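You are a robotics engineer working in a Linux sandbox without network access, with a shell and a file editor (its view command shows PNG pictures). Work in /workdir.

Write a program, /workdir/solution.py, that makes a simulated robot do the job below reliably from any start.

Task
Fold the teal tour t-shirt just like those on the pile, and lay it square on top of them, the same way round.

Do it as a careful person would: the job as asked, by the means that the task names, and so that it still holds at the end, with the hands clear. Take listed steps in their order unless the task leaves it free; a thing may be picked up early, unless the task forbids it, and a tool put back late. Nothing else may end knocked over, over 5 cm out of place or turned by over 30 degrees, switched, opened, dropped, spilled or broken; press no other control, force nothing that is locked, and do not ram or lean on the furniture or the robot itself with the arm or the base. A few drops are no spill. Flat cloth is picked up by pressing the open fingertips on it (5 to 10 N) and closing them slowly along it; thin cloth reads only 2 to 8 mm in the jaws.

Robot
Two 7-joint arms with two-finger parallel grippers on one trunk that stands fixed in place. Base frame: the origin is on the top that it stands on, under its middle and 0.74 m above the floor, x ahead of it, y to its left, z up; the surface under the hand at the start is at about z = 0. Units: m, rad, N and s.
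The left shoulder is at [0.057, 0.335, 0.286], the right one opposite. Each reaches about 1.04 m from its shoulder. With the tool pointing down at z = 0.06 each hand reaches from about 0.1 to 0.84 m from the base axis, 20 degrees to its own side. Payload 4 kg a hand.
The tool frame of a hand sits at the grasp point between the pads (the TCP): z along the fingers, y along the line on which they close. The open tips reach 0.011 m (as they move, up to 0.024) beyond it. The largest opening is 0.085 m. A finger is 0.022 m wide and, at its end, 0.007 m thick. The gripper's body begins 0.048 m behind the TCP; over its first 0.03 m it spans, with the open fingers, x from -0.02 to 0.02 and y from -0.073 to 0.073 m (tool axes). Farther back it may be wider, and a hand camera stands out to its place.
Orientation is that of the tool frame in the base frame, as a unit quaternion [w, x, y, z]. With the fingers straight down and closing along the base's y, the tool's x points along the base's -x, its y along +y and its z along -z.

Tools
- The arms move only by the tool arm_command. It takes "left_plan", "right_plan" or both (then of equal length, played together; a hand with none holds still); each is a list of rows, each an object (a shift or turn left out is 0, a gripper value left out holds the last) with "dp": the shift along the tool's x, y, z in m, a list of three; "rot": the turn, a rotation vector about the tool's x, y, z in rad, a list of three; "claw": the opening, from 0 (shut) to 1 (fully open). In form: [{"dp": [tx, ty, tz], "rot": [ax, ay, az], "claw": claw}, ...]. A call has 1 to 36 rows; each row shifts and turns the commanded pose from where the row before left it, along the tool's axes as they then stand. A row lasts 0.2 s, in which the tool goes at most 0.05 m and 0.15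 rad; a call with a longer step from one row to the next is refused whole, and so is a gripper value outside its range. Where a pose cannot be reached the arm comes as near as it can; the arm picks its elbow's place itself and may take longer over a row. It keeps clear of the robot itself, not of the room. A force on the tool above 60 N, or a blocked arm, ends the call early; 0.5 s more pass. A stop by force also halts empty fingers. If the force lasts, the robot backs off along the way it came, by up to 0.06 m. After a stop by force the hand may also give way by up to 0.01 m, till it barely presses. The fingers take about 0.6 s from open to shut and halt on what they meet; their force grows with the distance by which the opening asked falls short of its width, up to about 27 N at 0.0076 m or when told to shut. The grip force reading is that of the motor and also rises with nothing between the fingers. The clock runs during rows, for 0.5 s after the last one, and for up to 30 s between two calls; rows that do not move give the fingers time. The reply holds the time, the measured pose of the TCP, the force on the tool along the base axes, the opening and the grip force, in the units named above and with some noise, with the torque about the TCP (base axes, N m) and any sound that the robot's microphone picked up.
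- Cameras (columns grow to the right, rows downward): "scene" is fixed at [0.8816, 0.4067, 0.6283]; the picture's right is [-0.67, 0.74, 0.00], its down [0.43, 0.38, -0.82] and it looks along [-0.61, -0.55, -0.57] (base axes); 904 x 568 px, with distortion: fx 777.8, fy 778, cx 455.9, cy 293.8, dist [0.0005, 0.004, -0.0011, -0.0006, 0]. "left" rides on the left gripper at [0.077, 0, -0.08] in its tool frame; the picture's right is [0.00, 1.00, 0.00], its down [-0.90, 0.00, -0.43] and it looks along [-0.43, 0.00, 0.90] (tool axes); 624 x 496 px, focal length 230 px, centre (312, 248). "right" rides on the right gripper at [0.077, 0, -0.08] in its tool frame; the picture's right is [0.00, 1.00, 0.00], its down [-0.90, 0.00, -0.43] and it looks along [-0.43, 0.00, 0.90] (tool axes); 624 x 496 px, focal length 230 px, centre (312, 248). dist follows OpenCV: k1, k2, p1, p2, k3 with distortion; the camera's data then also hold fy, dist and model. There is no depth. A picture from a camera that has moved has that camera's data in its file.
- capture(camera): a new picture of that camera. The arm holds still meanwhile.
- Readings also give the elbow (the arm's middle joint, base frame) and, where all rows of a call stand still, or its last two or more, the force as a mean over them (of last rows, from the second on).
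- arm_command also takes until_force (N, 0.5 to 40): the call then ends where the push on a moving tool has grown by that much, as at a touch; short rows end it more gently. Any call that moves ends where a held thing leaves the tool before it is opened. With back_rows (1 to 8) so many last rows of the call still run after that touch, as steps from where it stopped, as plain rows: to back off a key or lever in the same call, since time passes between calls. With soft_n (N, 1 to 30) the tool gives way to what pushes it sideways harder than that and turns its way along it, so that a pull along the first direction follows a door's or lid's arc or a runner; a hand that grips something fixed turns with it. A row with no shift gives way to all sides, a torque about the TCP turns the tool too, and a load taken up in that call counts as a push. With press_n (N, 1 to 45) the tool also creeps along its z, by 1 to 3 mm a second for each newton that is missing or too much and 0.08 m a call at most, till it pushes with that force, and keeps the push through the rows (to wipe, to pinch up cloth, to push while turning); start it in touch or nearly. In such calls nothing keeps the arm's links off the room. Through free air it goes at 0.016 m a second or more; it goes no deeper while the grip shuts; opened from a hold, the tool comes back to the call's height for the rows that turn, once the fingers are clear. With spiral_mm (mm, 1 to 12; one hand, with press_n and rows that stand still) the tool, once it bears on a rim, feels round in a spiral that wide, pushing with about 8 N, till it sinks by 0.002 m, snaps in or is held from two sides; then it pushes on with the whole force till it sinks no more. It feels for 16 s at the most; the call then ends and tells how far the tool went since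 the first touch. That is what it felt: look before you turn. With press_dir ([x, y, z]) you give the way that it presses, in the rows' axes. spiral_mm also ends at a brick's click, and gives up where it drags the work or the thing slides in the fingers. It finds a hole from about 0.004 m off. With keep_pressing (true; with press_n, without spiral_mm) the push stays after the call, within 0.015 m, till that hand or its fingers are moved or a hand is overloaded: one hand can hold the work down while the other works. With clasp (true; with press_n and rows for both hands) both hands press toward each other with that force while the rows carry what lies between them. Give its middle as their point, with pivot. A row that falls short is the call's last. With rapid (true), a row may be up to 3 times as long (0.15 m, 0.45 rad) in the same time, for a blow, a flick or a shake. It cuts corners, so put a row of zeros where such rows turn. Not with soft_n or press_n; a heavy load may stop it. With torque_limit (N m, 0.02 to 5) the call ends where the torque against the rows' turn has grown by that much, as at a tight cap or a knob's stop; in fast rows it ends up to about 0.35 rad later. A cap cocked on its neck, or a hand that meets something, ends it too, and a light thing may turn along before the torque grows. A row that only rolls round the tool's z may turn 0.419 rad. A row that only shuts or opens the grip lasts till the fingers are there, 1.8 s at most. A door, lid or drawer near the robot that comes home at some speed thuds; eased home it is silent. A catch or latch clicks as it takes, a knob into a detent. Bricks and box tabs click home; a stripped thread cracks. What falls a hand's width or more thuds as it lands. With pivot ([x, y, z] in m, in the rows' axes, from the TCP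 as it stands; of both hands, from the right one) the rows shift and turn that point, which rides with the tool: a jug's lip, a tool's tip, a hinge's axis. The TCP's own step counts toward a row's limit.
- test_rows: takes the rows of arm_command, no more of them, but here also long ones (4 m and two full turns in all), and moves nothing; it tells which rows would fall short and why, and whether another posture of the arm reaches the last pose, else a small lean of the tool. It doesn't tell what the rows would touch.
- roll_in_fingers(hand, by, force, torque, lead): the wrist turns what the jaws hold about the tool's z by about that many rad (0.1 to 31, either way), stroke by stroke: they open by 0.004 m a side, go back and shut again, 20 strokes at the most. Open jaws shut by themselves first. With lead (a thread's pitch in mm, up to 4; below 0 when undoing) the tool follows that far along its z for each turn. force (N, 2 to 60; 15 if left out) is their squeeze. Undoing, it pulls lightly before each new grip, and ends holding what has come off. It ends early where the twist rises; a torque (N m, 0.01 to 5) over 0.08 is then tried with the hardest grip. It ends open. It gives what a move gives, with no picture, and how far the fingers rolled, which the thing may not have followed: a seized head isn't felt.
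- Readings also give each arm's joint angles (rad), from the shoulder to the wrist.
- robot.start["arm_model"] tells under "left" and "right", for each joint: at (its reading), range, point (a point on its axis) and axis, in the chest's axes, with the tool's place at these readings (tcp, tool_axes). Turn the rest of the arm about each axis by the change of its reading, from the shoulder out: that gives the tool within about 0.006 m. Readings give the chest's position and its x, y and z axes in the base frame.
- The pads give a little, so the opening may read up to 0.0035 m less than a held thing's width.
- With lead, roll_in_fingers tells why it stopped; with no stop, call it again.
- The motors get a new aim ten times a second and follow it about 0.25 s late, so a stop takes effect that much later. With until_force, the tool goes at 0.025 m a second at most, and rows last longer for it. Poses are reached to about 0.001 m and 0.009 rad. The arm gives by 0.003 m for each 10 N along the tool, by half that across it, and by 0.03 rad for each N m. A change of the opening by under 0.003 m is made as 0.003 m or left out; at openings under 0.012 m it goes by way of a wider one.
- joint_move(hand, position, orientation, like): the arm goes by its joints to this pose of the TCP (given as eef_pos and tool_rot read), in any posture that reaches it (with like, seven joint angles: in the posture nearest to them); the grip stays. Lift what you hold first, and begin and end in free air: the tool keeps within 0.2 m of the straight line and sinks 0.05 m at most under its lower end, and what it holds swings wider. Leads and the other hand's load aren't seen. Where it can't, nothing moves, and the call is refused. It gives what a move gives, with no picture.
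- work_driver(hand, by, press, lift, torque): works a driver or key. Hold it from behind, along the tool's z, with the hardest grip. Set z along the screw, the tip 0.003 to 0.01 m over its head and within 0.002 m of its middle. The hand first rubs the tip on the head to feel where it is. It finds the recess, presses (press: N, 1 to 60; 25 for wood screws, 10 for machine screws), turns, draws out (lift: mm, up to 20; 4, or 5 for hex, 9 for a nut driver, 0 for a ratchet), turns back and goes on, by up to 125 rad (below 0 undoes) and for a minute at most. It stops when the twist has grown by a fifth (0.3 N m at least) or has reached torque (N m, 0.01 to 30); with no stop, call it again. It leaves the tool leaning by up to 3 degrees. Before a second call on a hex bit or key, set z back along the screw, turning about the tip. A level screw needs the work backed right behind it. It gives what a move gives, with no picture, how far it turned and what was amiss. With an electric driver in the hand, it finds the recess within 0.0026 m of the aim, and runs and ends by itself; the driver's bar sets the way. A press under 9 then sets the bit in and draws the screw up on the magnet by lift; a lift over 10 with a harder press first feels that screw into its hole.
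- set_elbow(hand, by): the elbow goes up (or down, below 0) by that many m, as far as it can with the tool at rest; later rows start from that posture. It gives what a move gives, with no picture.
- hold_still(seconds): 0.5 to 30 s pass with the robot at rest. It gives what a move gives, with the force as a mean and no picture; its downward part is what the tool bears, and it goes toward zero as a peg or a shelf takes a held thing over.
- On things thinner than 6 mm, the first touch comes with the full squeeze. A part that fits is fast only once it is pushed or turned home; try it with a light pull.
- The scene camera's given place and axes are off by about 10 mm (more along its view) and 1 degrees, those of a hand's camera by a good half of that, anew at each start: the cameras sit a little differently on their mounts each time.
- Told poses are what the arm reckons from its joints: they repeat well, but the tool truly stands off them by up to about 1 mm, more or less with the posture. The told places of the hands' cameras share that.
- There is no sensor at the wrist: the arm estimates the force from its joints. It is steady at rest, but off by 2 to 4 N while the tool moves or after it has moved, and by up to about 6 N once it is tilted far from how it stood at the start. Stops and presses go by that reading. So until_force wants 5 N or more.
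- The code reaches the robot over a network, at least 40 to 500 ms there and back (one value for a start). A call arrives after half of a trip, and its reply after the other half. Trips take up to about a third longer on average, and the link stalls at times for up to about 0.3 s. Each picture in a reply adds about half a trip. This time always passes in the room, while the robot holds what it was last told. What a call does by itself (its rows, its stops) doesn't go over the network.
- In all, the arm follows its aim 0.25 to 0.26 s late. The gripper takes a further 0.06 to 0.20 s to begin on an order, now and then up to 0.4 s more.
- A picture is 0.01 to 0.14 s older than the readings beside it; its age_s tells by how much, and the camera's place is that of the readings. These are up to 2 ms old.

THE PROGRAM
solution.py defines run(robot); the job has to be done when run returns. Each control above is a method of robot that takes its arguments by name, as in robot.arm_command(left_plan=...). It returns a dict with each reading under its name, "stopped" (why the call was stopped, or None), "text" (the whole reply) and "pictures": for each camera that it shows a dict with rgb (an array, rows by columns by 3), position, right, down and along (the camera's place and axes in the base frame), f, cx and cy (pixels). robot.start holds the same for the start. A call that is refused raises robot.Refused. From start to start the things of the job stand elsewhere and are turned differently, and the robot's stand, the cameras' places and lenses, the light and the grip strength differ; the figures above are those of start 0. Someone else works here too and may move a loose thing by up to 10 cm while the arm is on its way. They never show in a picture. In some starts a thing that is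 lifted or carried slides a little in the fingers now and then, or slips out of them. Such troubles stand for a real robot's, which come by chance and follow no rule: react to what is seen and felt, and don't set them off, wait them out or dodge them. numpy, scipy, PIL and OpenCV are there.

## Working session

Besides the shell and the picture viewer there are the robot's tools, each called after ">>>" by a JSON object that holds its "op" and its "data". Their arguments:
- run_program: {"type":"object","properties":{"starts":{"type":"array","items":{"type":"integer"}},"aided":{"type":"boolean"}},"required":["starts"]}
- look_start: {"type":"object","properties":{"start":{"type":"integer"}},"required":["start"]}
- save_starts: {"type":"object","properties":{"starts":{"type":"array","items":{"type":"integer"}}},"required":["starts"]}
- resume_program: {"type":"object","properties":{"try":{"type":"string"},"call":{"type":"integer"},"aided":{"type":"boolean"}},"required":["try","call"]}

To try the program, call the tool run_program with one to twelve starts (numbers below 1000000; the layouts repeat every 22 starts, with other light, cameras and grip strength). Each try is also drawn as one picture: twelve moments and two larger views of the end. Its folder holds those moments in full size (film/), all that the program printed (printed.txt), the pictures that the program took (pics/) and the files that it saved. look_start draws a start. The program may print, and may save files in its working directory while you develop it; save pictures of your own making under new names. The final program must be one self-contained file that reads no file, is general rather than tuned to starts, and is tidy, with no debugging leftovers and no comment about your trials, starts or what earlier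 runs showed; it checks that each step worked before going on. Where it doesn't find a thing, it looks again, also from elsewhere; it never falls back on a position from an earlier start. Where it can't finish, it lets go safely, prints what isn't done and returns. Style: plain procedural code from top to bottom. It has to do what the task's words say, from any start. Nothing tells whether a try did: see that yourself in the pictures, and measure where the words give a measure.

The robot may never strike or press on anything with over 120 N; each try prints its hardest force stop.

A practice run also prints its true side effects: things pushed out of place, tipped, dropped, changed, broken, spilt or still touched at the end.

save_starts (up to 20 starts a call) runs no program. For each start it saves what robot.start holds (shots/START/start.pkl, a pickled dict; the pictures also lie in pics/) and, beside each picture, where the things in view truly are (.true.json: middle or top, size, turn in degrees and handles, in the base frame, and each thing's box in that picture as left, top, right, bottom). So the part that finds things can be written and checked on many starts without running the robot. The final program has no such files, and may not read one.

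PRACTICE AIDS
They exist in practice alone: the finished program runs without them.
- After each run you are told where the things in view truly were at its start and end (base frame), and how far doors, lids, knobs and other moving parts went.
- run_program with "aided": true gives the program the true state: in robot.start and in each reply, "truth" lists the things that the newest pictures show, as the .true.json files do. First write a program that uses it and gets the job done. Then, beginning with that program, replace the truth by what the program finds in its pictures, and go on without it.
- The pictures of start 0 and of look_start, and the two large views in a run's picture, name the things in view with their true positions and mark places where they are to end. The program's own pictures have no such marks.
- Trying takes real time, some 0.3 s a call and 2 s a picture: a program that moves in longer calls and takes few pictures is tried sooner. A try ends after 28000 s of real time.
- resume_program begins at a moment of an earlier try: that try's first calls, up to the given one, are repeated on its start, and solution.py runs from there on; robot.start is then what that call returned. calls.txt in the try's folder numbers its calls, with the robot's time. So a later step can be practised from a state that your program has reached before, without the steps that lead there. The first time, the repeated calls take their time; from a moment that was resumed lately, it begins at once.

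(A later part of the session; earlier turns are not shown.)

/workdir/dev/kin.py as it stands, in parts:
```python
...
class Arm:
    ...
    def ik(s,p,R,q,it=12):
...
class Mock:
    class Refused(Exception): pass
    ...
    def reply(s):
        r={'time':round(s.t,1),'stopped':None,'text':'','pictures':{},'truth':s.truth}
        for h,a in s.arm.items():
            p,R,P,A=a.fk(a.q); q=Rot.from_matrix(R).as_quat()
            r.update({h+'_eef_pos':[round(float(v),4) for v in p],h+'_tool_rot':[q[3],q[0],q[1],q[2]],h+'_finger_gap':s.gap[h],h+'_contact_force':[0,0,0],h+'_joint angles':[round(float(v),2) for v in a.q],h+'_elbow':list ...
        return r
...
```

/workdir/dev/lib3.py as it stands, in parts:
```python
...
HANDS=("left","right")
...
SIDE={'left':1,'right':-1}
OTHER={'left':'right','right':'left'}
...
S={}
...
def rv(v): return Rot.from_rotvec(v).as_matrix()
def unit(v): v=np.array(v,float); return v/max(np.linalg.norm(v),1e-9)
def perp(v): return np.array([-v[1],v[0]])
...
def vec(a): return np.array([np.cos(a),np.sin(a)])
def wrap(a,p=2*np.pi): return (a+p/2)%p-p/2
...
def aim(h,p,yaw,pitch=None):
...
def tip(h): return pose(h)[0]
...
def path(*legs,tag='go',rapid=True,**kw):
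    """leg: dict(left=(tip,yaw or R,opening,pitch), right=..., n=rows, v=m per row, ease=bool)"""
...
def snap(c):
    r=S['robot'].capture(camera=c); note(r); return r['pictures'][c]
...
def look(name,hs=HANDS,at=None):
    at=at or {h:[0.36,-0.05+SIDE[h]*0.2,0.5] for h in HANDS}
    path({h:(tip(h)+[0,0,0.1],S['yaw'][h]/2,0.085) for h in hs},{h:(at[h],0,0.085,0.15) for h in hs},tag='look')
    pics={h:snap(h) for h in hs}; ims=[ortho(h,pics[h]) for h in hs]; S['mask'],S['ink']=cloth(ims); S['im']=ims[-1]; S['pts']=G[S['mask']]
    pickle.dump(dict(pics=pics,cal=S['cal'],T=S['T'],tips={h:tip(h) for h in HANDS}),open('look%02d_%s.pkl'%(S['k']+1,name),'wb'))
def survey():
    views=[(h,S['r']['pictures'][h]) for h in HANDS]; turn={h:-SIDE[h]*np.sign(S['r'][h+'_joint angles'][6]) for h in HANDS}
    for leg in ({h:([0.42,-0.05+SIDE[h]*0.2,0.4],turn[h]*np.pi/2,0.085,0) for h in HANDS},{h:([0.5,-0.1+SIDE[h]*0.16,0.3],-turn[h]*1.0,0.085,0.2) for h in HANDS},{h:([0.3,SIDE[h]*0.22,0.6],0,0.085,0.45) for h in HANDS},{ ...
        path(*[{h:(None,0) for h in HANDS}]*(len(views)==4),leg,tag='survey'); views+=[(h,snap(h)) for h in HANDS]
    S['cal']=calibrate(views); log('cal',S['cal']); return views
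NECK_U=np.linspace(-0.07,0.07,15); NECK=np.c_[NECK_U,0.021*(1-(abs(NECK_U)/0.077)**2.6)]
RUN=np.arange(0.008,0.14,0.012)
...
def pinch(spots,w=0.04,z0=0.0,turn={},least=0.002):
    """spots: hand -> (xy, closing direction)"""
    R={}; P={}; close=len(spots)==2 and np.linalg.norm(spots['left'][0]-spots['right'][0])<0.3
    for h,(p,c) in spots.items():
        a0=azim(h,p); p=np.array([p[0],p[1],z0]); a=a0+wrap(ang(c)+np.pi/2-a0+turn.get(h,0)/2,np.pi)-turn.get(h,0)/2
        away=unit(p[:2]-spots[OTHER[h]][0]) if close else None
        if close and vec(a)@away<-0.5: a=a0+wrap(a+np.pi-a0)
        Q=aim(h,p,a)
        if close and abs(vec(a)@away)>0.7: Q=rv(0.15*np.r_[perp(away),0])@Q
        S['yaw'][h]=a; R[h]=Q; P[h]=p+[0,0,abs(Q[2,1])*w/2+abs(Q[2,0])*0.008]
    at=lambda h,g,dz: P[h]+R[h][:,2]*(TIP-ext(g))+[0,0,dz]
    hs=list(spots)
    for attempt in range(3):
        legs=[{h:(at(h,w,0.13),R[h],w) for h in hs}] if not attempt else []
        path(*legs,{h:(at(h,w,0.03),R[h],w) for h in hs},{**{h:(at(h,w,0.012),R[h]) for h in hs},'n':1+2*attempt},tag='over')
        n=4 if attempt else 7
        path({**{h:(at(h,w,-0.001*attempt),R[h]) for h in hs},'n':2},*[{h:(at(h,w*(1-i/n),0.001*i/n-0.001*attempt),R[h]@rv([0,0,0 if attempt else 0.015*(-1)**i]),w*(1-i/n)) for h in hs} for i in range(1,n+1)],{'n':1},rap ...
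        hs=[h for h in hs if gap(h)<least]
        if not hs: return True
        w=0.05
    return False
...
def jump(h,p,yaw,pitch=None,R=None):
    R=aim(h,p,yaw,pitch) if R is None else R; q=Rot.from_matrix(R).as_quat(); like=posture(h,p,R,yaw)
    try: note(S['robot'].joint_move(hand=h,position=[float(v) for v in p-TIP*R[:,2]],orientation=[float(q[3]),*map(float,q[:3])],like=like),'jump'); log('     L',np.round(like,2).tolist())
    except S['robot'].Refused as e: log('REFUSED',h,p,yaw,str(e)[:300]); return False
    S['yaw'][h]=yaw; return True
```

```bash
cd /workdir; cat dev/e5.py; echo ------; cat dev/mock5.py; echo ------; cat dev/kin.py; echo -----; cat dev/tops.py
```

```text
KEYS=[0.6924,0.0092,0.9463,0.9639,1.2625,0.9462,1.1002,0.9063,1.0212,1.2683,1.1127,0.8299]
MID=np.array([0.44,-0.06])
def corner(i): return np.array((S['T']['own_corners']+[S['T']['neck']])[i][:2])
def tip_spot(t,inset=0.02):
    pts=S['pts']; d=unit(pts[np.linalg.norm(pts-t,axis=1)<0.06].mean(0)-t); return t+inset*d,perp(d)
def far_end(h,anchor):
    look('end',[h],{h:[anchor[0]-0.1,anchor[1]+SIDE[h]*0.06,0.36]}); pts=S['pts']; o=tip(OTHER[h])[:2]
    pts=pts[(pts-o)@unit(anchor-o)>0]; s=tip_spot(pts[np.linalg.norm(pts-o,axis=1).argmax()]); draw(S['im'],'end',[s[0]]); return s
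def at(F,u,v): return F[0]+u*perp(F[1])+v*F[1]
def frame(name):
    look(name); e,x=find_collar(S['mask'],corner(4)); P=find_print(S['im'],S['mask']); C=(x[:2],vec(x[2])); S['collar']=(e,x)
    F=P if P is not None and (e>0.003 or name!='diag') else C
    if P is not None and e<0.003 and np.linalg.norm(P[0]-C[0])<0.02: F=((P[0]+C[0])/2,unit(P[1]+C[1]))
    U,V=(S['pts']-F[0])@perp(F[1]),(S['pts']-F[0])@F[1]; S['UV']=U,V; S['face']=P is not None
    log('  FRAME',name,'rms %.4f'%e,np.round(x,3).tolist(),'print',P and (np.round(P[0],3).tolist(),round(ang(P[1]),3)),'u %.3f %.3f v %.3f %.3f'%(U.min(),U.max(),V.min(),V.max()),'truth',[np.round([(corner(i)-F[0])@perp(F[1]),(corner(i)-F[0])@F[1]],3).tolist() for i in range(5)],S['T']['top_z'])
    draw(S['im'],name,[at(F,u,v) for u,v in((0.077,0),(-0.077,0),(0.14,0.034),(-0.14,0.034),(0.14,0.36),(-0.14,0.36))]); return F
def grab(a,b,opts,n,turn=None,**kw):
    """returns target hand-line angle and body direction"""
    cost=lambda p,q:np.linalg.norm(p-SH['left'])+np.linalg.norm(q-SH['right'])
    if cost(a[0],b[0])>cost(b[0],a[0]): a,b=b,a
    a0=ang(a[0]-b[0]); a1=min(np.radians(opts),key=lambda t:abs(wrap(t-a0))); da=wrap(a1-a0)
    tw={h:turn*np.sign(perp(SIDE[h]*vec(a0))@-n) for h in HANDS} if turn else {h:0 for h in HANDS}; S['twist']=tw
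    if not pinch({'left':a,'right':b},turn={h:da+tw[h] for h in HANDS},**kw): log('  PINCH FAILED')
    return a1,perp(vec(a1))*np.sign(perp(vec(a0))@n)
def shoulder(s,u,inset=0.02):
    x=S['collar'][1]; d=vec(x[2]); a=x[3 if s>0 else 4]; run=(u-0.077)/np.cos(0.47); t=s*perp(d)*np.cos(a)+d*np.sin(a); i=d*np.cos(a)-s*perp(d)*np.sin(a)
    return x[:2]+s*0.077*x[5]*perp(d)+run*t+inset*i,i
def diag_lay():
    w=hands()[2]; hoist(np.zeros(2),0.5,0,max(w,0.62)); w=stretch(0.2)
    T=S['T']['own_corners']; k=[int(np.argmin([np.linalg.norm(np.array(q)-tip(h)) for q in T])) for h in HANDS]
    n=np.array([-1.0,0]) if k[0] in(1,3) else np.array([1.0,0]); log('  HELD',k,[np.linalg.norm(np.array(T[i])-tip(h)).round(3) for i,h in zip(k,HANDS)])
    lay(np.array([0.68 if n[0]<0 else 0.27,-0.06]),np.pi/2,n,0.43,w1=w,shots=True)
def unfold():
    look('heap'); N=corner(4); d=unit(np.array(S['T']['centre'][:2])-N)
    pinch({'right':(N+0.015*d,perp(d))},0.05); path({'left':([0.3,0.55,0.45],)},tag='park')
    dip('right',[0.45,0.18],[0,-1],0.64); pinch({'left':far_end('left',np.array([0.45,0.18]))},0.045)
    path({'right':(tip('right')+[0,0,0.005],None,0.06)},{'right':(tip('right')+[0,0,0.01],),'n':2},{'right':([0.3,-0.62,0.45],0)},tag='drop')
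    dip('left',[0.45,-0.3],[0,1],0.73); pinch({'right':far_end('right',np.array([0.45,-0.3]))},0.045)
    p=tip('left'); path({'left':([p[0],p[1],0.2],),'right':(tip('right')+[0,0,0.2],),'v':0.07},tag='level'); diag_lay()
    for _ in range(2):
        F=frame('diag')
        if S['collar'][0]<0.0042 and S['face']: break
        h,u=max(((0,2),(1,3)),key=lambda k:np.linalg.norm(corner(k[0])-corner(k[1]))); near=lambda t:S['pts'][np.linalg.norm(S['pts']-t,axis=1).argmin()]
        grab(tip_spot(near(corner(h))),tip_spot(near(corner(u))),[90],np.array([1,0])); diag_lay()
    return F
def length(u):
    U,V=S['UV']; return np.percentile(V[abs(U-u)<0.012],99.5)
def half(F):
    a,n=grab(shoulder(1,0.19),shoulder(-1,0.19),[55,125],F[1]); hoist(n*0+F[1],0.68,0.2,0.35); w=stretch(0.06,5)
    lay(MID-0.1*n,a,n,0.57,0.272,w1=w,shots=True); return frame('half')
def full(F):
    a,n=grab(shoulder(1,0.19),shoulder(-1,0.19),[18,162],F[1]); hoist(F[1],0.68,0.2,0.35); w=stretch(0.06,5)
    lay(MID-0.24*n,a,n,0.57,w1=w); return frame('full')
def side(F,W=None):
    U,V=S['UV']; k=(V+0.5*abs(U)).argmax(); s=np.sign(U[k]); p=shoulder(s,0.195)[0],perp(F[1]); q=tip_spot(S['pts'][k])[0],perp(F[1])
    n0=perp(unit(q[0]-p[0])); n0*=np.sign(n0@(S['pts'].mean(0)-p[0]))
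    a,n=grab(p,q,[90],n0); hoist(n0,0.6,0.15,0.54); w=stretch(0.1)
    if W: lay(MID-0.17*n,a,n,0.42,W,lead=0.13,w1=w)
    else: lay(MID-0.22*n,a,n,0.5,w1=w)
    return frame('side')
def jap(F,v0,v1=None,s=None,z0=0.0):
    U,V=S['UV']; l=perp(F[1])
    if s is None:
        s=-np.sign(l[0]); room={k:np.percentile(k*U[(V>0.3)],99) for k in(1,-1)}
        if room[s]<0.19 and room[-s]>0.2: s=-s
    S['s']=s; u1=s*0.14
    if v1 is None and length(u1)>0.5: u1=s*(np.percentile(s*U[V>length(u1)-0.06],99.5)-0.093)
    if v1 is None: v1=length(u1)-0.015
    p,q=at(F,s*0.14,v0),at(F,u1,v1); n0=-s*l
    a,n=grab((p,l),(q,l),[72,108] if v1>0.45 else [55,125],n0,z0=z0); hoist(n0,0.53,0.25)
    lay(MID-0.125*n,a,n,0.353,0.265,lead=0.13,z1=0.014+z0,shots=True); return frame('jap')
def tuck_v(): return max(0.05,2*length(0)-0.653+0.028)
def across(F,v,u,name,z0=0.004,least=0.004):
    a,n=grab((at(F,u,v),F[1]),(at(F,-u,v),F[1]),[70,110],-F[1],z0=z0,least=least); hoist(-F[1],v+0.06,0.2)
    lay(MID-0.17*n,a,n,v-0.015,z1=0.02,shots=True); return frame(name)
def by_fold(F): return across(F,length(0)-0.018,0.11,'byfold',0.006)
def by_collar(F):
    v=tuck_v(); a,n=grab((at(F,0.11,v),F[1]),(at(F,-0.11,v),F[1]),[70,110],F[1],z0=0.005,least=0.004); hoist(F[1],0.36,0.18)
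    lay(MID-0.11*n,a,n,0.345-v,z1=0.02,shots=True); return frame('bycollar')
def e1(F,u=0.105,v=0.062,twist=None):
    c=perp(F[1]) if twist else F[1]
    a,n=grab((at(F,u,v),c),(at(F,-u,v),c),[70,110],F[1],turn=twist,z0=0 if twist else 0.002); hoist(F[1],0.68,0.25)
    lay(MID-0.11*n,a,n,0.645-v,0.345-v,twist=S['twist'],z1=0.018,shots=True); return frame('e1')
def run(robot):
    begin(robot); v=int(np.argmin(abs(np.array(KEYS)-robot.start['pictures']['scene']['position'][0]))); v=getattr(robot,'variant',v); log('variant',v)
    S['free']=(GY>-0.545)&(GX<0.79)&(GY<0.4)&(GX>0.08)
    try:
        survey(); F=unfold()
        if v<4:
            F=half(F)
            if v==2: F=half(F)
            F=jap(F,tuck_v(),z0=0.002)
            if v==3: F=jap(F,tuck_v(),s=-S['s'],z0=0.003)
            F=by_collar(F) if v==1 else by_fold(F)
            if v<2: F=by_fold(F) if v==1 else by_collar(F)
        elif v<8:
            F=jap(side(F,0.33 if v>5 else None),0.048)
            F=across(F,0.365,0.115,'mid',0.002) if v%2==0 else e1(F,*((0.105,0.062) if v==5 else (0.125,0.048)))
            F=by_fold(F) if v in(5,6) else e1(F)
        elif v<10:
            F=jap(full(F),0.048,0.42 if v==8 else 0.5); F=e1(F) if v==8 else across(F,0.365,0.115,'mid',0.002); F=e1(F)
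        else:
            F=e1(F,0.14,0.05,2.6 if v==10 else 1.5); F=jap(full(F),0.048); F=across(F,0.365,0.115,'mid',0.002) if v==10 else e1(F)
    except Exception as e:
        import traceback; log(traceback.format_exc()); print(repr(e))
    print('variant',v)
------
import sys,os; sys.path[:0]=['/workdir','/workdir/dev']
os.makedirs('/tmp/m',exist_ok=True); os.chdir('/tmp/m')
import kin, solution as s, numpy as np, cv2
S=s.S; st={}
HALF=[(0,0.021),(0.04,0.017),(0.062,0.009),(0.077,0),(0.206,0.066),(0.361,0.189),(0.268,0.305),(0.23,0.286),(0.233,0.665)]
def setmask(P):
    m=np.zeros(s.GX.shape,np.uint8); cv2.fillPoly(m,[np.int32(((np.array(P)-s.G0)/s.RES)[:,::-1].round())],1); return m>0
ol=s.look
def look(name,hs=s.HANDS,at=None):
    s.cloth=lambda ims:(mask(name,at),None); ol(name,hs,at); print('  look',name,'t=%.0f'%m.t)
def mask(name,at):
    if name=='heap': return setmask([(0.5,-0.5),(0.7,-0.5),(0.7,-0.3),(0.5,-0.3)])
    if name=='end':
        a=np.array(list(at.values())[0][:2])+[0.1,0]; a[1]*=0.85; return setmask([a+[0.06,0],a+[-0.06,0],(0.45,0)])
    F=st['F']; P=HALF+[(-u,v) for u,v in HALF[::-1]]; k=setmask([s.at(F,*p) for p in P]); U,V=(s.G-F[0])@s.perp(F[1]),(s.G-F[0])@F[1]
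    if name=='diag': k&=(s.G-st['end'])@st['n']>-0.02
    if name in('half','e1','mid','byfold','bycollar'): st['short']=True
    if name in('full','side'): st['short']=False; st['narrow']=False
    if name=='jap': st['narrow']=True
    if st.get('short'): k&=V<0.36
    if st.get('narrow'): k&=abs(U)<0.14
    S['T']['neck']=list(s.at(F,0,0.02))+[0]; return k
s.look=look; s.find_print=lambda im,m:st['F']; s.calibrate=lambda v:S['cal']
op=s.pinch
def pinch(spots,*a,**k):
    r=op(spots,*a,**k); st['a']=s.hands(); return True
s.pinch=pinch; olay=s.lay
def lay(end,a1,n,*a,**k):
    olay(end,a1,n,*a,**k); st['end'],st['n']=end,n
    if 'F' not in st:
        sg=st['hand']; A,B=end+sg*0.37*s.vec(a1),end-sg*0.37*s.vec(a1); e=s.unit(A-B); d=0.62*e-0.785*n; l=0.785*e+0.62*n
        st['F']=(A-0.22*l-0.65*d,s.unit(d)); return
    c,a0=st['a'][:2]; R=s.rv([0,0,a1-a0])[:2,:2]; st['F']=(end+R@(st['F'][0]-c),R@st['F'][1])
s.lay=lay; on=s.note
def note(r,tag=''):
    if m.flag: print('     in',tag,[r[h+'_joint angles'] for h in s.HANDS],[np.round(r[h+'_eef_pos'],2) for h in s.HANDS]); m.flag=False
    return on(r,tag)
s.note=note; ost=s.stretch
def stretch(most,force=6):
    return 0.74 if most>0.15 else 0.6 if most>0.08 else 0.37
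s.stretch=stretch; od=s.diag_lay
def diag_lay():
    S['T']['own_corners']=[[9,9,9]]*4; S['T']['own_corners'][st['h']]=list(s.tip('left')); od()
s.diag_lay=diag_lay
for v in map(int,sys.argv[2:]):
    m=kin.Mock(21); m.flag=False; m.variant=v; m.truth=[m.truth[0]]; m.start['truth']=m.truth; st.clear(); st['hand']=1; st['h']=int(sys.argv[1]); print('=====',v); s.run(m)
------
import numpy as np, pickle
from scipy.spatial.transform import Rotation as Rot
def skew(a): return np.array([[0,-a[2],a[1]],[a[2],0,-a[0]],[-a[1],a[0],0]])
class Arm:
    def __init__(s,m,chest):
        s.q0=np.array(m['at']); s.lim=np.array(m['range']); s.P=np.array(m['point'])+chest
        s.A=np.array(m['axis'],float); s.A/=np.linalg.norm(s.A,axis=1)[:,None]
        s.K=[skew(a) for a in s.A]; s.K2=[k@k for k in s.K]
        s.tcp=np.array(m['tcp'])+chest; s.R0=Rot.from_matrix(np.array(m['tool_axes']).T).as_matrix(); s.q=s.q0.copy()
    def fk(s,q):
        R=np.eye(3); t=np.zeros(3); P=np.zeros((7,3)); A=np.zeros((7,3))
        for i in range(7):
            P[i]=R@s.P[i]+t; A[i]=R@s.A[i]; d=q[i]-s.q0[i]
            R=R@(np.eye(3)+np.sin(d)*s.K[i]+(1-np.cos(d))*s.K2[i]); t=P[i]-R@s.P[i]
        return R@s.tcp+t,R@s.R0,P,A
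    def ik(s,p,R,q,it=12):
        q=q.copy()
        for k in range(it):
            t,Q,P,A=s.fk(q); E=R@Q.T
            w=Rot.from_matrix(E).as_rotvec(); e=np.r_[p-t,0.3*w]
            if np.abs(e).max()<2e-4 and k>0: break
            J=np.vstack([np.cross(A,t-P).T,0.3*A.T])
            m=np.minimum(q-s.lim[:,0],s.lim[:,1]-q); mid=s.lim.mean(1)
            Ji=J.T@np.linalg.inv(J@J.T+1e-4*np.eye(6)); dq=Ji@e
            W=np.where((dq*(q-mid)>0),np.clip(m/0.15,0.001,1),1); Jw=J*W
            Ji=W[:,None]*(Jw.T@np.linalg.inv(Jw@Jw.T+1e-4*np.eye(6))); dq=Ji@e
            if k==0:
                g=-0.05*np.sign(q-mid)*np.clip(0.5-m,0,1); g[2]+=-0.02*np.sin(q[2]); dq+=g-Ji@(J@g)
            q=np.clip(q+dq*min(1,0.25/(np.abs(dq).max()+1e-9)),s.lim[:,0],s.lim[:,1])
        t,Q,P,A=s.fk(q)
        return q,np.linalg.norm(p-t),Rot.from_matrix(R@Q.T).magnitude()
def segd(a,b,c,d):
    t=np.linspace(0,1,9)[:,None]; return np.linalg.norm((a+(b-a)*t)[:,None]-(c+(d-c)*t)[None],axis=2).min()
class Mock:
    class Refused(Exception): pass
    def __init__(s,i):
        import json
        s.start=pickle.load(open(f'/workdir/shots/{i}/start.pkl','rb')); s.t=0
        s.arm={h:Arm(s.start['arm_model'][h],np.array(s.start['chest position'])) for h in ('left','right')}
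        s.truth=[t for c in ('right','left','scene') for t in json.load(open(f'/workdir/shots/{i}/pics/000_{c}.true.json'))['things']]
        s.start['truth']=s.truth; s.gap={'left':.085,'right':.085}
    def reply(s):
        r={'time':round(s.t,1),'stopped':None,'text':'','pictures':{},'truth':s.truth}
        for h,a in s.arm.items():
            p,R,P,A=a.fk(a.q); q=Rot.from_matrix(R).as_quat()
            r.update({h+'_eef_pos':[round(float(v),4) for v in p],h+'_tool_rot':[q[3],q[0],q[1],q[2]],h+'_finger_gap':s.gap[h],h+'_contact_force':[0,0,0],h+'_joint angles':[round(float(v),2) for v in a.q],h+'_elbow':list(P[3])})
        return r
    def arm_command(s,left_plan=None,right_plan=None,rapid=False,**kw):
        plans={h:p for h,p in (('left',left_plan),('right',right_plan)) if p}; n=len(list(plans.values())[0]); assert n<=36
        cur={h:s.arm[h].fk(s.arm[h].q)[:2] for h in plans}; worst={h:(0,0) for h in plans}; gap=9; low=9; post=9
        for i in range(n):
            for h in plans:
                row=plans[h][i]; dp=np.array(row.get('dp',[0,0,0])); w=np.array(row.get('rot',[0,0,0])); k=3 if rapid else 1
                assert np.linalg.norm(dp)<=0.05*k and np.linalg.norm(w)<=0.15*k,(dp,w)
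                p,R=cur[h]; cur[h]=(p+R@dp,R@Rot.from_rotvec(w).as_matrix())
                a=s.arm[h]; a.q,e,f=a.ik(*cur[h],a.q); worst[h]=(max(worst[h][0],e),max(worst[h][1],f))
                if 'claw' in row: s.gap[h]=max(0.004,0.085*row['claw'])
            L=[]
            for h,a in s.arm.items():
                p,R,P,A=a.fk(a.q); L.append([P[1],P[3],P[5],p-0.08*R[:,2]]); low=min(low,P[3][2],P[5][2])
                post=min(post,*[segd(L[-1][j],L[-1][j+1],np.zeros(3),np.array([0,0,1.2])) for j in range(3)])
            gap=min(gap,*[segd(L[0][j],L[0][j+1],L[1][k],L[1][k+1]) for j in range(3) for k in range(3)])
        s.t+=0.2*n+0.8
        if max(w[0] for w in worst.values())>0.003 or max(w[1] for w in worst.values())>0.03 or gap<0.13 or low<0.07 or post<0.1: s.flag=True; print('   !!!! ',{h:np.round(w,3) for h,w in worst.items()},'gap %.2f low %.2f post %.2f'%(gap,low,post))
        return s.reply()
    def capture(s,camera):
        s.t+=0.3; return {'pictures':{camera:s.start['pictures'][camera]},'truth':s.truth}
    def hold_still(s,seconds): s.t+=seconds+0.3; return s.reply()
-----
import sys,glob,cv2,numpy as np,os,re
ds=sorted(glob.glob(sys.argv[1]),key=lambda d:int(d.split('start')[-1])); k=float(sys.argv[2]); per=int(sys.argv[3]); skip=int(sys.argv[4]) if len(sys.argv)>4 else 1
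rows=[]
for d in ds:
    t=[]
    for f in sorted(glob.glob(d+'/top*.png'))[skip:]:
        im=cv2.resize(cv2.imread(f),None,fx=k,fy=k,interpolation=cv2.INTER_AREA); cv2.putText(im,d.split('start')[-1]+' '+os.path.basename(f)[3:-4],(3,14),0,0.5,(0,255,255),1); t.append(im)
    if t: rows.append(t)
n=max(map(len,rows))
for g in range(0,len(rows),per):
    cv2.imwrite('pics/t%d.png'%(g//per),np.vstack([np.hstack(t+[t[0]*0]*(n-len(t))) for t in rows[g:g+per]]))
```

View /workdir/start0/pics/000_scene.png

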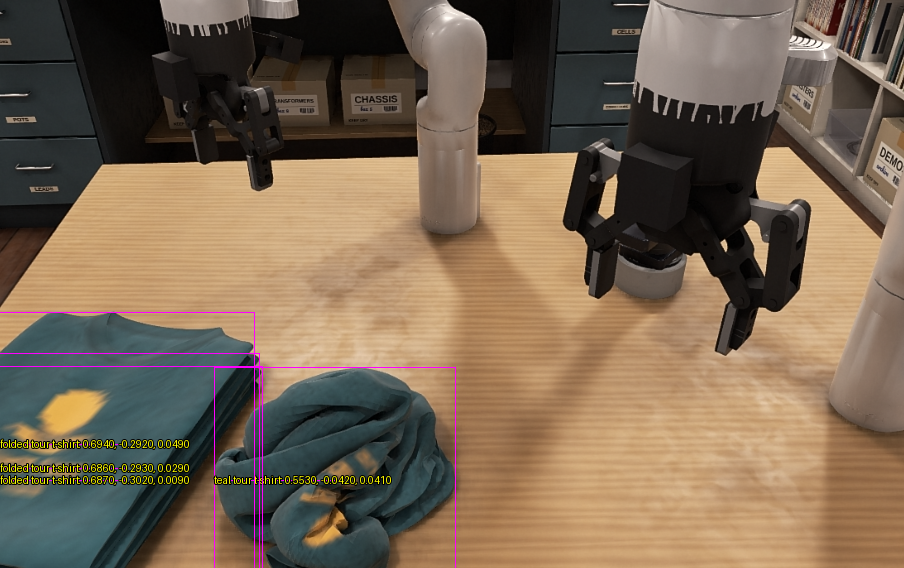

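```bash
cd /workdir; python3 - <<'E'
s=open('dev/lib3.py').read()
s=s.replace("""    path({h:(tip(h)+[0,0,0.1],S['yaw'][h]/2,0.085) for h in hs},{h:(at[h],0,0.085,0.15) for h in hs},tag='look')
""","""    path({h:(np.r_[tip(h)[:2],max(0.17,tip(h)[2])],S['yaw'][h],0.085) for h in hs},tag='up')
    travel({h:(np.array(at[h]),0,aim(h,at[h],0,0.15)) for h in hs})
""")
s=s.replace("""        if close and vec(a)@away<-0.5: a=a0+wrap(a+np.pi-a0)
        Q=aim(h,p,a)
        if close and abs(vec(a)@away)>0.7: Q=rv(0.15*np.r_[perp(away),0])@Q
""","""        Q=aim(h,p,a)
""").replace("""        away=unit(p[:2]-spots[OTHER[h]][0]) if close else None
""","")
s=s.replace("""        legs=[{h:(at(h,w,0.13),R[h],w) for h in hs}] if not attempt else []
        path(*legs,{h:(at(h,w,0.03),R[h],w) for h in hs},{**{h:(at(h,w,0.012),R[h]) for h in hs},'n':1+2*attempt},tag='over')""",
"""        if not attempt: travel({h:(at(h,w,0.15),S['yaw'][h],R[h]) for h in hs})
        path({**{h:(at(h,w,0.03),R[h],w) for h in hs},'n':2},{**{h:(at(h,w,0.012),R[h]) for h in hs},'n':1+2*attempt},tag='over')""")
s+='''
def travel(goals):
    todo=list(goals)
    for _ in range(2): todo=[h for h in todo if not jump(h,goals[h][0],goals[h][1],R=goals[h][2])]
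    if todo: path({h:(goals[h][0],goals[h][2]) for h in todo},tag='travel')
    for h in todo: S['yaw'][h]=goals[h][1]
'''
s=s.replace("""    views=[(h,S['r']['pictures'][h]) for h in HANDS]; turn={h:-SIDE[h]*np.sign(S['r'][h+'_joint angles'][6]) for h in HANDS}
    for leg in ({h:([0.42,-0.05+SIDE[h]*0.2,0.4],turn[h]*np.pi/2,0.085,0) for h in HANDS},{h:([0.5,-0.1+SIDE[h]*0.16,0.3],-turn[h]*1.0,0.085,0.2) for h in HANDS},{h:([0.3,SIDE[h]*0.22,0.6],0,0.085,0.45) for h in HANDS},{h:([0.42,-0.05+SIDE[h]*0.2,0.52],0,0.085,0.2) for h in HANDS}):
        path(*[{h:(None,0) for h in HANDS}]*(len(views)==4),leg,tag='survey'); views+=[(h,snap(h)) for h in HANDS]
""","""    views=[(h,S['r']['pictures'][h]) for h in HANDS]
    for x,y,z,yaw,pitch in((0.45,0.22,0.38,1.5,0.1),(0.5,0.17,0.3,-0.9,0.2),(0.3,0.24,0.6,0,0.45),(0.42,0.2,0.52,0,0.2)):
        at={h:np.array([x,SIDE[h]*y-0.05,z]) for h in HANDS}
        travel({h:(at[h],-SIDE[h]*yaw,aim(h,at[h],-SIDE[h]*yaw,pitch)) for h in HANDS}); views+=[(h,snap(h)) for h in HANDS]
""")
open('dev/lib3.py','w').write(s)
k=open('dev/kin.py').read()
k+='''    def joint_move(s,hand,position,orientation,like=None):
        a=s.arm[hand]; o=orientation; R=Rot.from_quat([o[1],o[2],o[3],o[0]]).as_matrix()
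        q,e,f=a.ik(np.array(position),R,np.clip(np.array(like),a.lim[:,0],a.lim[:,1]),40)
        if e>0.003 or f>0.03: print('   !!!! refused',hand,np.round(position,2),e,f); raise s.Refused('no')
        s.t+=2+np.abs(q-a.q).max()/0.4; a.q=q; return s.reply()
'''
open('dev/kin.py','w').write(k)
E
cat dev/lib3.py dev/e5.py > solution.py; time python3 dev/mock5.py 1 0 1 2 3 4 5 6 7 8 9 10 11 2>&1 | cut -c1-260
```

```text
===== 0
  look heap t=56
  look end t=81
  look end t=103
  look diag t=138
  look half t=176
  look jap t=212
  look byfold t=249
  look bycollar t=287
variant 0
===== 1
  look heap t=56
  look end t=81
  look end t=103
  look diag t=138
  look half t=176
  look jap t=212
  look bycollar t=247
  look byfold t=288
variant 1
===== 2
  look heap t=56
  look end t=81
  look end t=103
  look diag t=138
  look half t=176
  look half t=213
  look jap t=250
  look byfold t=287
variant 2
===== 3
  look heap t=56
  look end t=81
  look end t=103
  look diag t=138
  look half t=176
  look jap t=212
  look jap t=249
  look byfold t=287
variant 3
===== 4
  look heap t=56
  look end t=81
  look end t=103
  look diag t=138
  look side t=178
  look jap t=222
   !!!!  {'left': array([0., 0.]), 'right': array([0., 0.])} gap 0.11 low 0.34 post 0.20
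     in hoist/7 [[1.17, 0.6, 0.02, 0.58, -0.01, 1.8, -0.85], [0.14, 0.35, 0.02, 0.97, -0.01, 1.82, -0.43]] [array([ 0.29, -0.2 ,  0.45]), array([ 0.51, -0.27,  0.45])]
  look mid t=259
  look e1 t=301
variant 4
===== 5
  look heap t=56
  look end t=81
  look end t=103
  look diag t=138
  look side t=178
  look jap t=222
   !!!!  {'left': array([0., 0.]), 'right': array([0., 0.])} gap 0.09 low 0.34 post 0.23
     in over/3 [[1.04, 1.25, -0.0, 0.58, 0.0, 0.99, -0.73], [0.12, 0.52, 0.0, 2.44, -0.0, 0.37, -0.43]] [array([ 0.46, -0.36,  0.04]), array([ 0.27, -0.3 ,  0.04])]
   !!!!  {'left': array([0., 0.]), 'right': array([0., 0.])} gap 0.09 low 0.32 post 0.23
     in pinch/10 [[1.04, 1.26, -0.0, 0.59, -0.0, 0.97, -0.75], [0.12, 0.55, -0.0, 2.44, 0.01, 0.33, -0.42]] [array([ 0.46, -0.36,  0.03]), array([ 0.27, -0.3 ,  0.03])]
   !!!!  {'left': array([0., 0.]), 'right': array([0., 0.])} gap 0.09 low 0.33 post 0.23
     in hoist/12 [[0.75, 0.34, -0.01, 0.6, 0.01, 1.23, -0.45], [0.55, 0.02, -0.21, 0.64, 0.01, 1.88, -1.06]] [array([ 0.53, -0.12,  0.69]), array([ 0.33, -0.08,  0.7 ])]
  look e1 t=263
  look byfold t=302
variant 5
===== 6
  look heap t=56
  look end t=81
  look end t=103
  look diag t=138
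  look side t=177
  look jap t=222
   !!!!  {'left': array([0., 0.]), 'right': array([0., 0.])} gap 0.11 low 0.34 post 0.20
     in hoist/7 [[1.17, 0.6, 0.02, 0.58, -0.01, 1.8, -0.85], [0.14, 0.35, 0.02, 0.97, -0.01, 1.82, -0.43]] [array([ 0.29, -0.2 ,  0.45]), array([ 0.51, -0.27,  0.45])]
  look mid t=259
  look byfold t=301
variant 6
===== 7
  look heap t=56
  look end t=81
  look end t=103
  look diag t=138
  look side t=177
  look jap t=222
   !!!!  {'left': array([0., 0.]), 'right': array([0., 0.])} gap 0.09 low 0.33 post 0.23
     in over/3 [[1.04, 1.26, -0.0, 0.59, 0.0, 0.89, -0.73], [0.1, 0.53, 0.0, 2.43, -0.0, 0.44, -0.41]] [array([ 0.48, -0.38,  0.04]), array([ 0.25, -0.31,  0.04])]
   !!!!  {'left': array([0., 0.]), 'right': array([0., 0.])} gap 0.09 low 0.32 post 0.23
     in pinch/10 [[1.04, 1.27, 0.0, 0.6, -0.0, 0.87, -0.74], [0.1, 0.57, -0.0, 2.44, 0.01, 0.4, -0.4]] [array([ 0.48, -0.38,  0.03]), array([ 0.25, -0.31,  0.03])]
   !!!!  {'left': array([0., 0.]), 'right': array([0., 0.])} gap 0.09 low 0.32 post 0.23
     in hoist/12 [[0.76, 0.37, -0.01, 0.6, 0.01, 1.17, -0.46], [0.49, -0.03, -0.25, 0.69, -0.03, 1.89, -1.07]] [array([ 0.54, -0.14,  0.69]), array([ 0.31, -0.08,  0.7 ])]
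  look e1 t=262
  look e1 t=307
variant 7
===== 8
  look heap t=56
  look end t=81
  look end t=103
  look diag t=138
   !!!!  {'left': array([0., 0.]), 'right': array([0., 0.])} gap 0.13 low 0.35 post 0.18
     in lay/22 [[1.23, 0.93, -0.21, 1.34, 0.21, 0.9, -0.69], [-0.08, 0.76, -0.06, 1.72, 0.07, 0.67, 0.12]] [array([ 0.19, -0.23,  0.04]), array([ 0.54, -0.35,  0.04])]
   !!!!  {'left': array([0., 0.]), 'right': array([0., 0.])} gap 0.10 low 0.35 post 0.18
     in open/5 [[1.25, 0.89, -0.21, 1.23, 0.19, 1.05, -0.69], [-0.12, 0.66, -0.07, 1.71, 0.06, 0.78, 0.17]] [array([ 0.18, -0.25,  0.09]), array([ 0.54, -0.36,  0.09])]
   !!!!  {'left': array([0., 0.]), 'right': array([0., 0.])} gap 0.10 low 0.50 post 0.16
     in up/1 [[1.25, 0.78, -0.23, 1.08, 0.17, 1.3, -0.66], [-0.13, 0.5, -0.09, 1.57, 0.05, 1.07, 0.18]] [array([ 0.18, -0.25,  0.19]), array([ 0.54, -0.36,  0.19])]
  look full t=174
  look jap t=217
  look e1 t=255
  look e1 t=297
variant 8
===== 9
  look heap t=56
  look end t=81
  look end t=103
  look diag t=138
   !!!!  {'left': array([0., 0.]), 'right': array([0., 0.])} gap 0.13 low 0.35 post 0.18
     in lay/22 [[1.23, 0.93, -0.21, 1.34, 0.21, 0.9, -0.69], [-0.08, 0.76, -0.06, 1.72, 0.07, 0.67, 0.12]] [array([ 0.19, -0.23,  0.04]), array([ 0.54, -0.35,  0.04])]
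   !!!!  {'left': array([0., 0.]), 'right': array([0., 0.])} gap 0.10 low 0.35 post 0.18
     in open/5 [[1.25, 0.89, -0.21, 1.23, 0.19, 1.05, -0.69], [-0.12, 0.66, -0.07, 1.71, 0.06, 0.78, 0.17]] [array([ 0.18, -0.25,  0.09]), array([ 0.54, -0.36,  0.09])]
   !!!!  {'left': array([0., 0.]), 'right': array([0., 0.])} gap 0.10 low 0.50 post 0.16
     in up/1 [[1.25, 0.78, -0.23, 1.08, 0.17, 1.3, -0.66], [-0.13, 0.5, -0.09, 1.57, 0.05, 1.07, 0.18]] [array([ 0.18, -0.25,  0.19]), array([ 0.54, -0.36,  0.19])]
  look full t=174
  look jap t=217
  look mid t=254
  look e1 t=296
variant 9
===== 10
  look heap t=56
  look end t=81
  look end t=103
  look diag t=138
  look e1 t=182
   !!!!  {'left': array([0., 0.]), 'right': array([0., 0.])} gap 0.13 low 0.35 post 0.19
     in lay/22 [[1.18, 0.94, -0.3, 1.34, 0.31, 0.91, -0.76], [-0.08, 0.76, -0.07, 1.72, 0.08, 0.67, 0.13]] [array([ 0.19, -0.23,  0.04]), array([ 0.54, -0.35,  0.04])]
   !!!!  {'left': array([0., 0.]), 'right': array([0., 0.])} gap 0.10 low 0.35 post 0.19
     in open/5 [[1.21, 0.9, -0.31, 1.22, 0.28, 1.06, -0.74], [-0.13, 0.66, -0.08, 1.71, 0.07, 0.78, 0.18]] [array([ 0.18, -0.25,  0.09]), array([ 0.54, -0.36,  0.09])]
   !!!!  {'left': array([0., 0.]), 'right': array([0., 0.])} gap 0.10 low 0.50 post 0.18
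     in up/1 [[1.21, 0.79, -0.33, 1.08, 0.24, 1.31, -0.7], [-0.14, 0.5, -0.1, 1.57, 0.05, 1.07, 0.2]] [array([ 0.18, -0.25,  0.19]), array([ 0.54, -0.36,  0.19])]
  look full t=219
  look jap t=257
   !!!!  {'left': array([0., 0.]), 'right': array([0., 0.])} gap 0.11 low 0.34 post 0.20
     in hoist/7 [[1.17, 0.59, 0.02, 0.59, -0.01, 1.8, -0.85], [0.14, 0.35, 0.02, 0.97, -0.01, 1.82, -0.43]] [array([ 0.29, -0.2 ,  0.45]), array([ 0.51, -0.27,  0.45])]
  look mid t=294
variant 10
===== 11
  look heap t=56
  look end t=81
  look end t=103
  look diag t=138
  look e1 t=179
   !!!!  {'left': array([0., 0.]), 'right': array([0., 0.])} gap 0.13 low 0.35 post 0.19
     in lay/22 [[1.18, 0.94, -0.3, 1.34, 0.31, 0.91, -0.76], [-0.08, 0.76, -0.07, 1.72, 0.08, 0.67, 0.13]] [array([ 0.19, -0.23,  0.04]), array([ 0.54, -0.35,  0.04])]
   !!!!  {'left': array([0., 0.]), 'right': array([0., 0.])} gap 0.10 low 0.35 post 0.19
     in open/5 [[1.21, 0.9, -0.31, 1.22, 0.28, 1.06, -0.74], [-0.13, 0.66, -0.08, 1.71, 0.07, 0.78, 0.18]] [array([ 0.18, -0.25,  0.09]), array([ 0.54, -0.36,  0.09])]
   !!!!  {'left': array([0., 0.]), 'right': array([0., 0.])} gap 0.10 low 0.50 post 0.18
     in up/1 [[1.21, 0.79, -0.33, 1.08, 0.24, 1.31, -0.7], [-0.14, 0.5, -0.1, 1.57, 0.05, 1.07, 0.2]] [array([ 0.18, -0.25,  0.19]), array([ 0.54, -0.36,  0.19])]
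  look full t=216
  look jap t=255
   !!!!  {'left': array([0., 0.]), 'right': array([0., 0.])} gap 0.09 low 0.34 post 0.23
     in over/3 [[1.04, 1.25, -0.0, 0.59, 0.0, 0.98, -0.73], [0.12, 0.52, 0.0, 2.44, -0.0, 0.37, -0.43]] [array([ 0.46, -0.36,  0.04]), array([ 0.27, -0.3 ,  0.04])]
   !!!!  {'left': array([0., 0.]), 'right': array([0., 0.])} gap 0.09 low 0.32 post 0.23
     in pinch/10 [[1.04, 1.26, -0.0, 0.59, -0.0, 0.97, -0.75], [0.12, 0.55, -0.0, 2.44, 0.01, 0.33, -0.42]] [array([ 0.46, -0.36,  0.03]), array([ 0.27, -0.3 ,  0.03])]
   !!!!  {'left': array([0., 0.]), 'right': array([0., 0.])} gap 0.09 low 0.33 post 0.23
     in hoist/12 [[0.75, 0.35, -0.01, 0.58, 0.01, 1.26, -0.45], [0.55, 0.02, -0.21, 0.64, 0.01, 1.88, -1.06]] [array([ 0.53, -0.12,  0.69]), array([ 0.33, -0.07,  0.7 ])]
  look e1 t=295
variant 11
real	0m11.416s
user	0m11.461s
sys	0m0.233s
```

```bash
cd /workdir; sed -i 's/^MID=np.array(\[0.44,-0.06\])/MID=np.array([0.46,0.0])/; s/\[18,162\]/[25,155]/' dev/e5.py; cat dev/lib3.py dev/e5.py > solution.py; python3 dev/mock5.py 1 0 4 5 8 2>&1 | cut -c1-220 | grep -v look;  python3 dev/mock5.py 0 0 4 5 8 2>&1 | cut -c1-220 | grep -v look
```

```text
===== 0
variant 0
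===== 4
variant 4
===== 5
   !!!!  {'left': array([0., 0.]), 'right': array([0., 0.])} gap 0.11 low 0.34 post 0.25
     in over/3 [[0.98, 1.24, -0.0, 0.59, 0.0, 1.11, -0.67], [0.36, 0.51, 0.0, 2.43, -0.0, 0.29, -0.67]] [array([ 0.48, -0.3 ,  0.04]), array([ 0.29, -0.24,  0.04])]
   !!!!  {'left': array([0., 0.]), 'right': array([0., 0.])} gap 0.11 low 0.33 post 0.25
     in pinch/10 [[0.98, 1.25, -0.0, 0.6, 0.0, 1.09, -0.68], [0.36, 0.54, -0.0, 2.44, 0.01, 0.25, -0.66]] [array([ 0.48, -0.3 ,  0.03]), array([ 0.29, -0.24,  0.03])]
   !!!!  {'left': array([0., 0.]), 'right': array([0., 0.])} gap 0.10 low 0.33 post 0.25
     in hoist/12 [[0.66, 0.31, -0.01, 0.6, 0.0, 1.3, -0.36], [0.74, 0.1, -0.1, 0.6, 0.02, 1.79, -1.14]] [array([ 0.55, -0.06,  0.69]), array([ 0.35, -0.02,  0.7 ])]
variant 5
===== 8
variant 8
===== 0
variant 0
===== 4
   !!!!  {'left': array([0.07 , 0.154]), 'right': array([0.061, 0.127])} gap 0.52 low 0.65 post 0.28
     in carry/15 [[0.51, -0.37, 0.09, 1.48, 0.03, 2.04, 1.1], [0.11, -0.38, -0.08, 1.48, -0.03, 2.04, -1.72]] [array([0.18, 0.29, 0.51]), array([ 0.18, -0.29,  0.51])]
   !!!!  {'left': array([0.042, 0.077]), 'right': array([0.043, 0.076])} gap 0.58 low 0.35 post 0.33
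     in lay/20 [[0.1, 1.0, 0.11, 1.13, -0.11, 1.01, 1.54], [0.1, 1.0, 0.11, 1.13, -0.11, 1.01, -1.49]] [array([0.68, 0.3 , 0.04]), array([ 0.68, -0.3 ,  0.04])]
variant 4
===== 5
   !!!!  {'left': array([0.07 , 0.154]), 'right': array([0.061, 0.127])} gap 0.52 low 0.65 post 0.28
     in carry/15 [[0.51, -0.37, 0.09, 1.48, 0.03, 2.04, 1.1], [0.11, -0.38, -0.08, 1.48, -0.03, 2.04, -1.72]] [array([0.18, 0.29, 0.51]), array([ 0.18, -0.29,  0.51])]
   !!!!  {'left': array([0.042, 0.077]), 'right': array([0.043, 0.076])} gap 0.58 low 0.35 post 0.33
     in lay/20 [[0.1, 1.0, 0.11, 1.13, -0.11, 1.01, 1.54], [0.1, 1.0, 0.11, 1.13, -0.11, 1.01, -1.49]] [array([0.68, 0.3 , 0.04]), array([ 0.68, -0.3 ,  0.04])]
variant 5
===== 8
variant 8
```

```bash
cd /workdir; sed -i 's/else: lay(MID-0.22\*n,a,n,0.5,w1=w)/else: lay(MID-(0.22 if n[0]>0 else 0.29)*n,a,n,0.5,w1=w)/' dev/e5.py; cat dev/lib3.py dev/e5.py > solution.py; python3 dev/mock5.py 0 4 2>&1 | cut -c1-220 | grep -v look
```

```text
===== 4
   !!!!  {'left': array([0.047, 0.123]), 'right': array([0.016, 0.036])} gap 0.52 low 0.66 post 0.28
     in carry/15 [[0.04, -0.31, -0.06, 1.3, -0.03, 2.04, 1.4], [0.05, -0.31, -0.05, 1.3, -0.03, 2.04, -1.63]] [array([0.22, 0.3 , 0.55]), array([ 0.22, -0.3 ,  0.55])]
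variant 4
```

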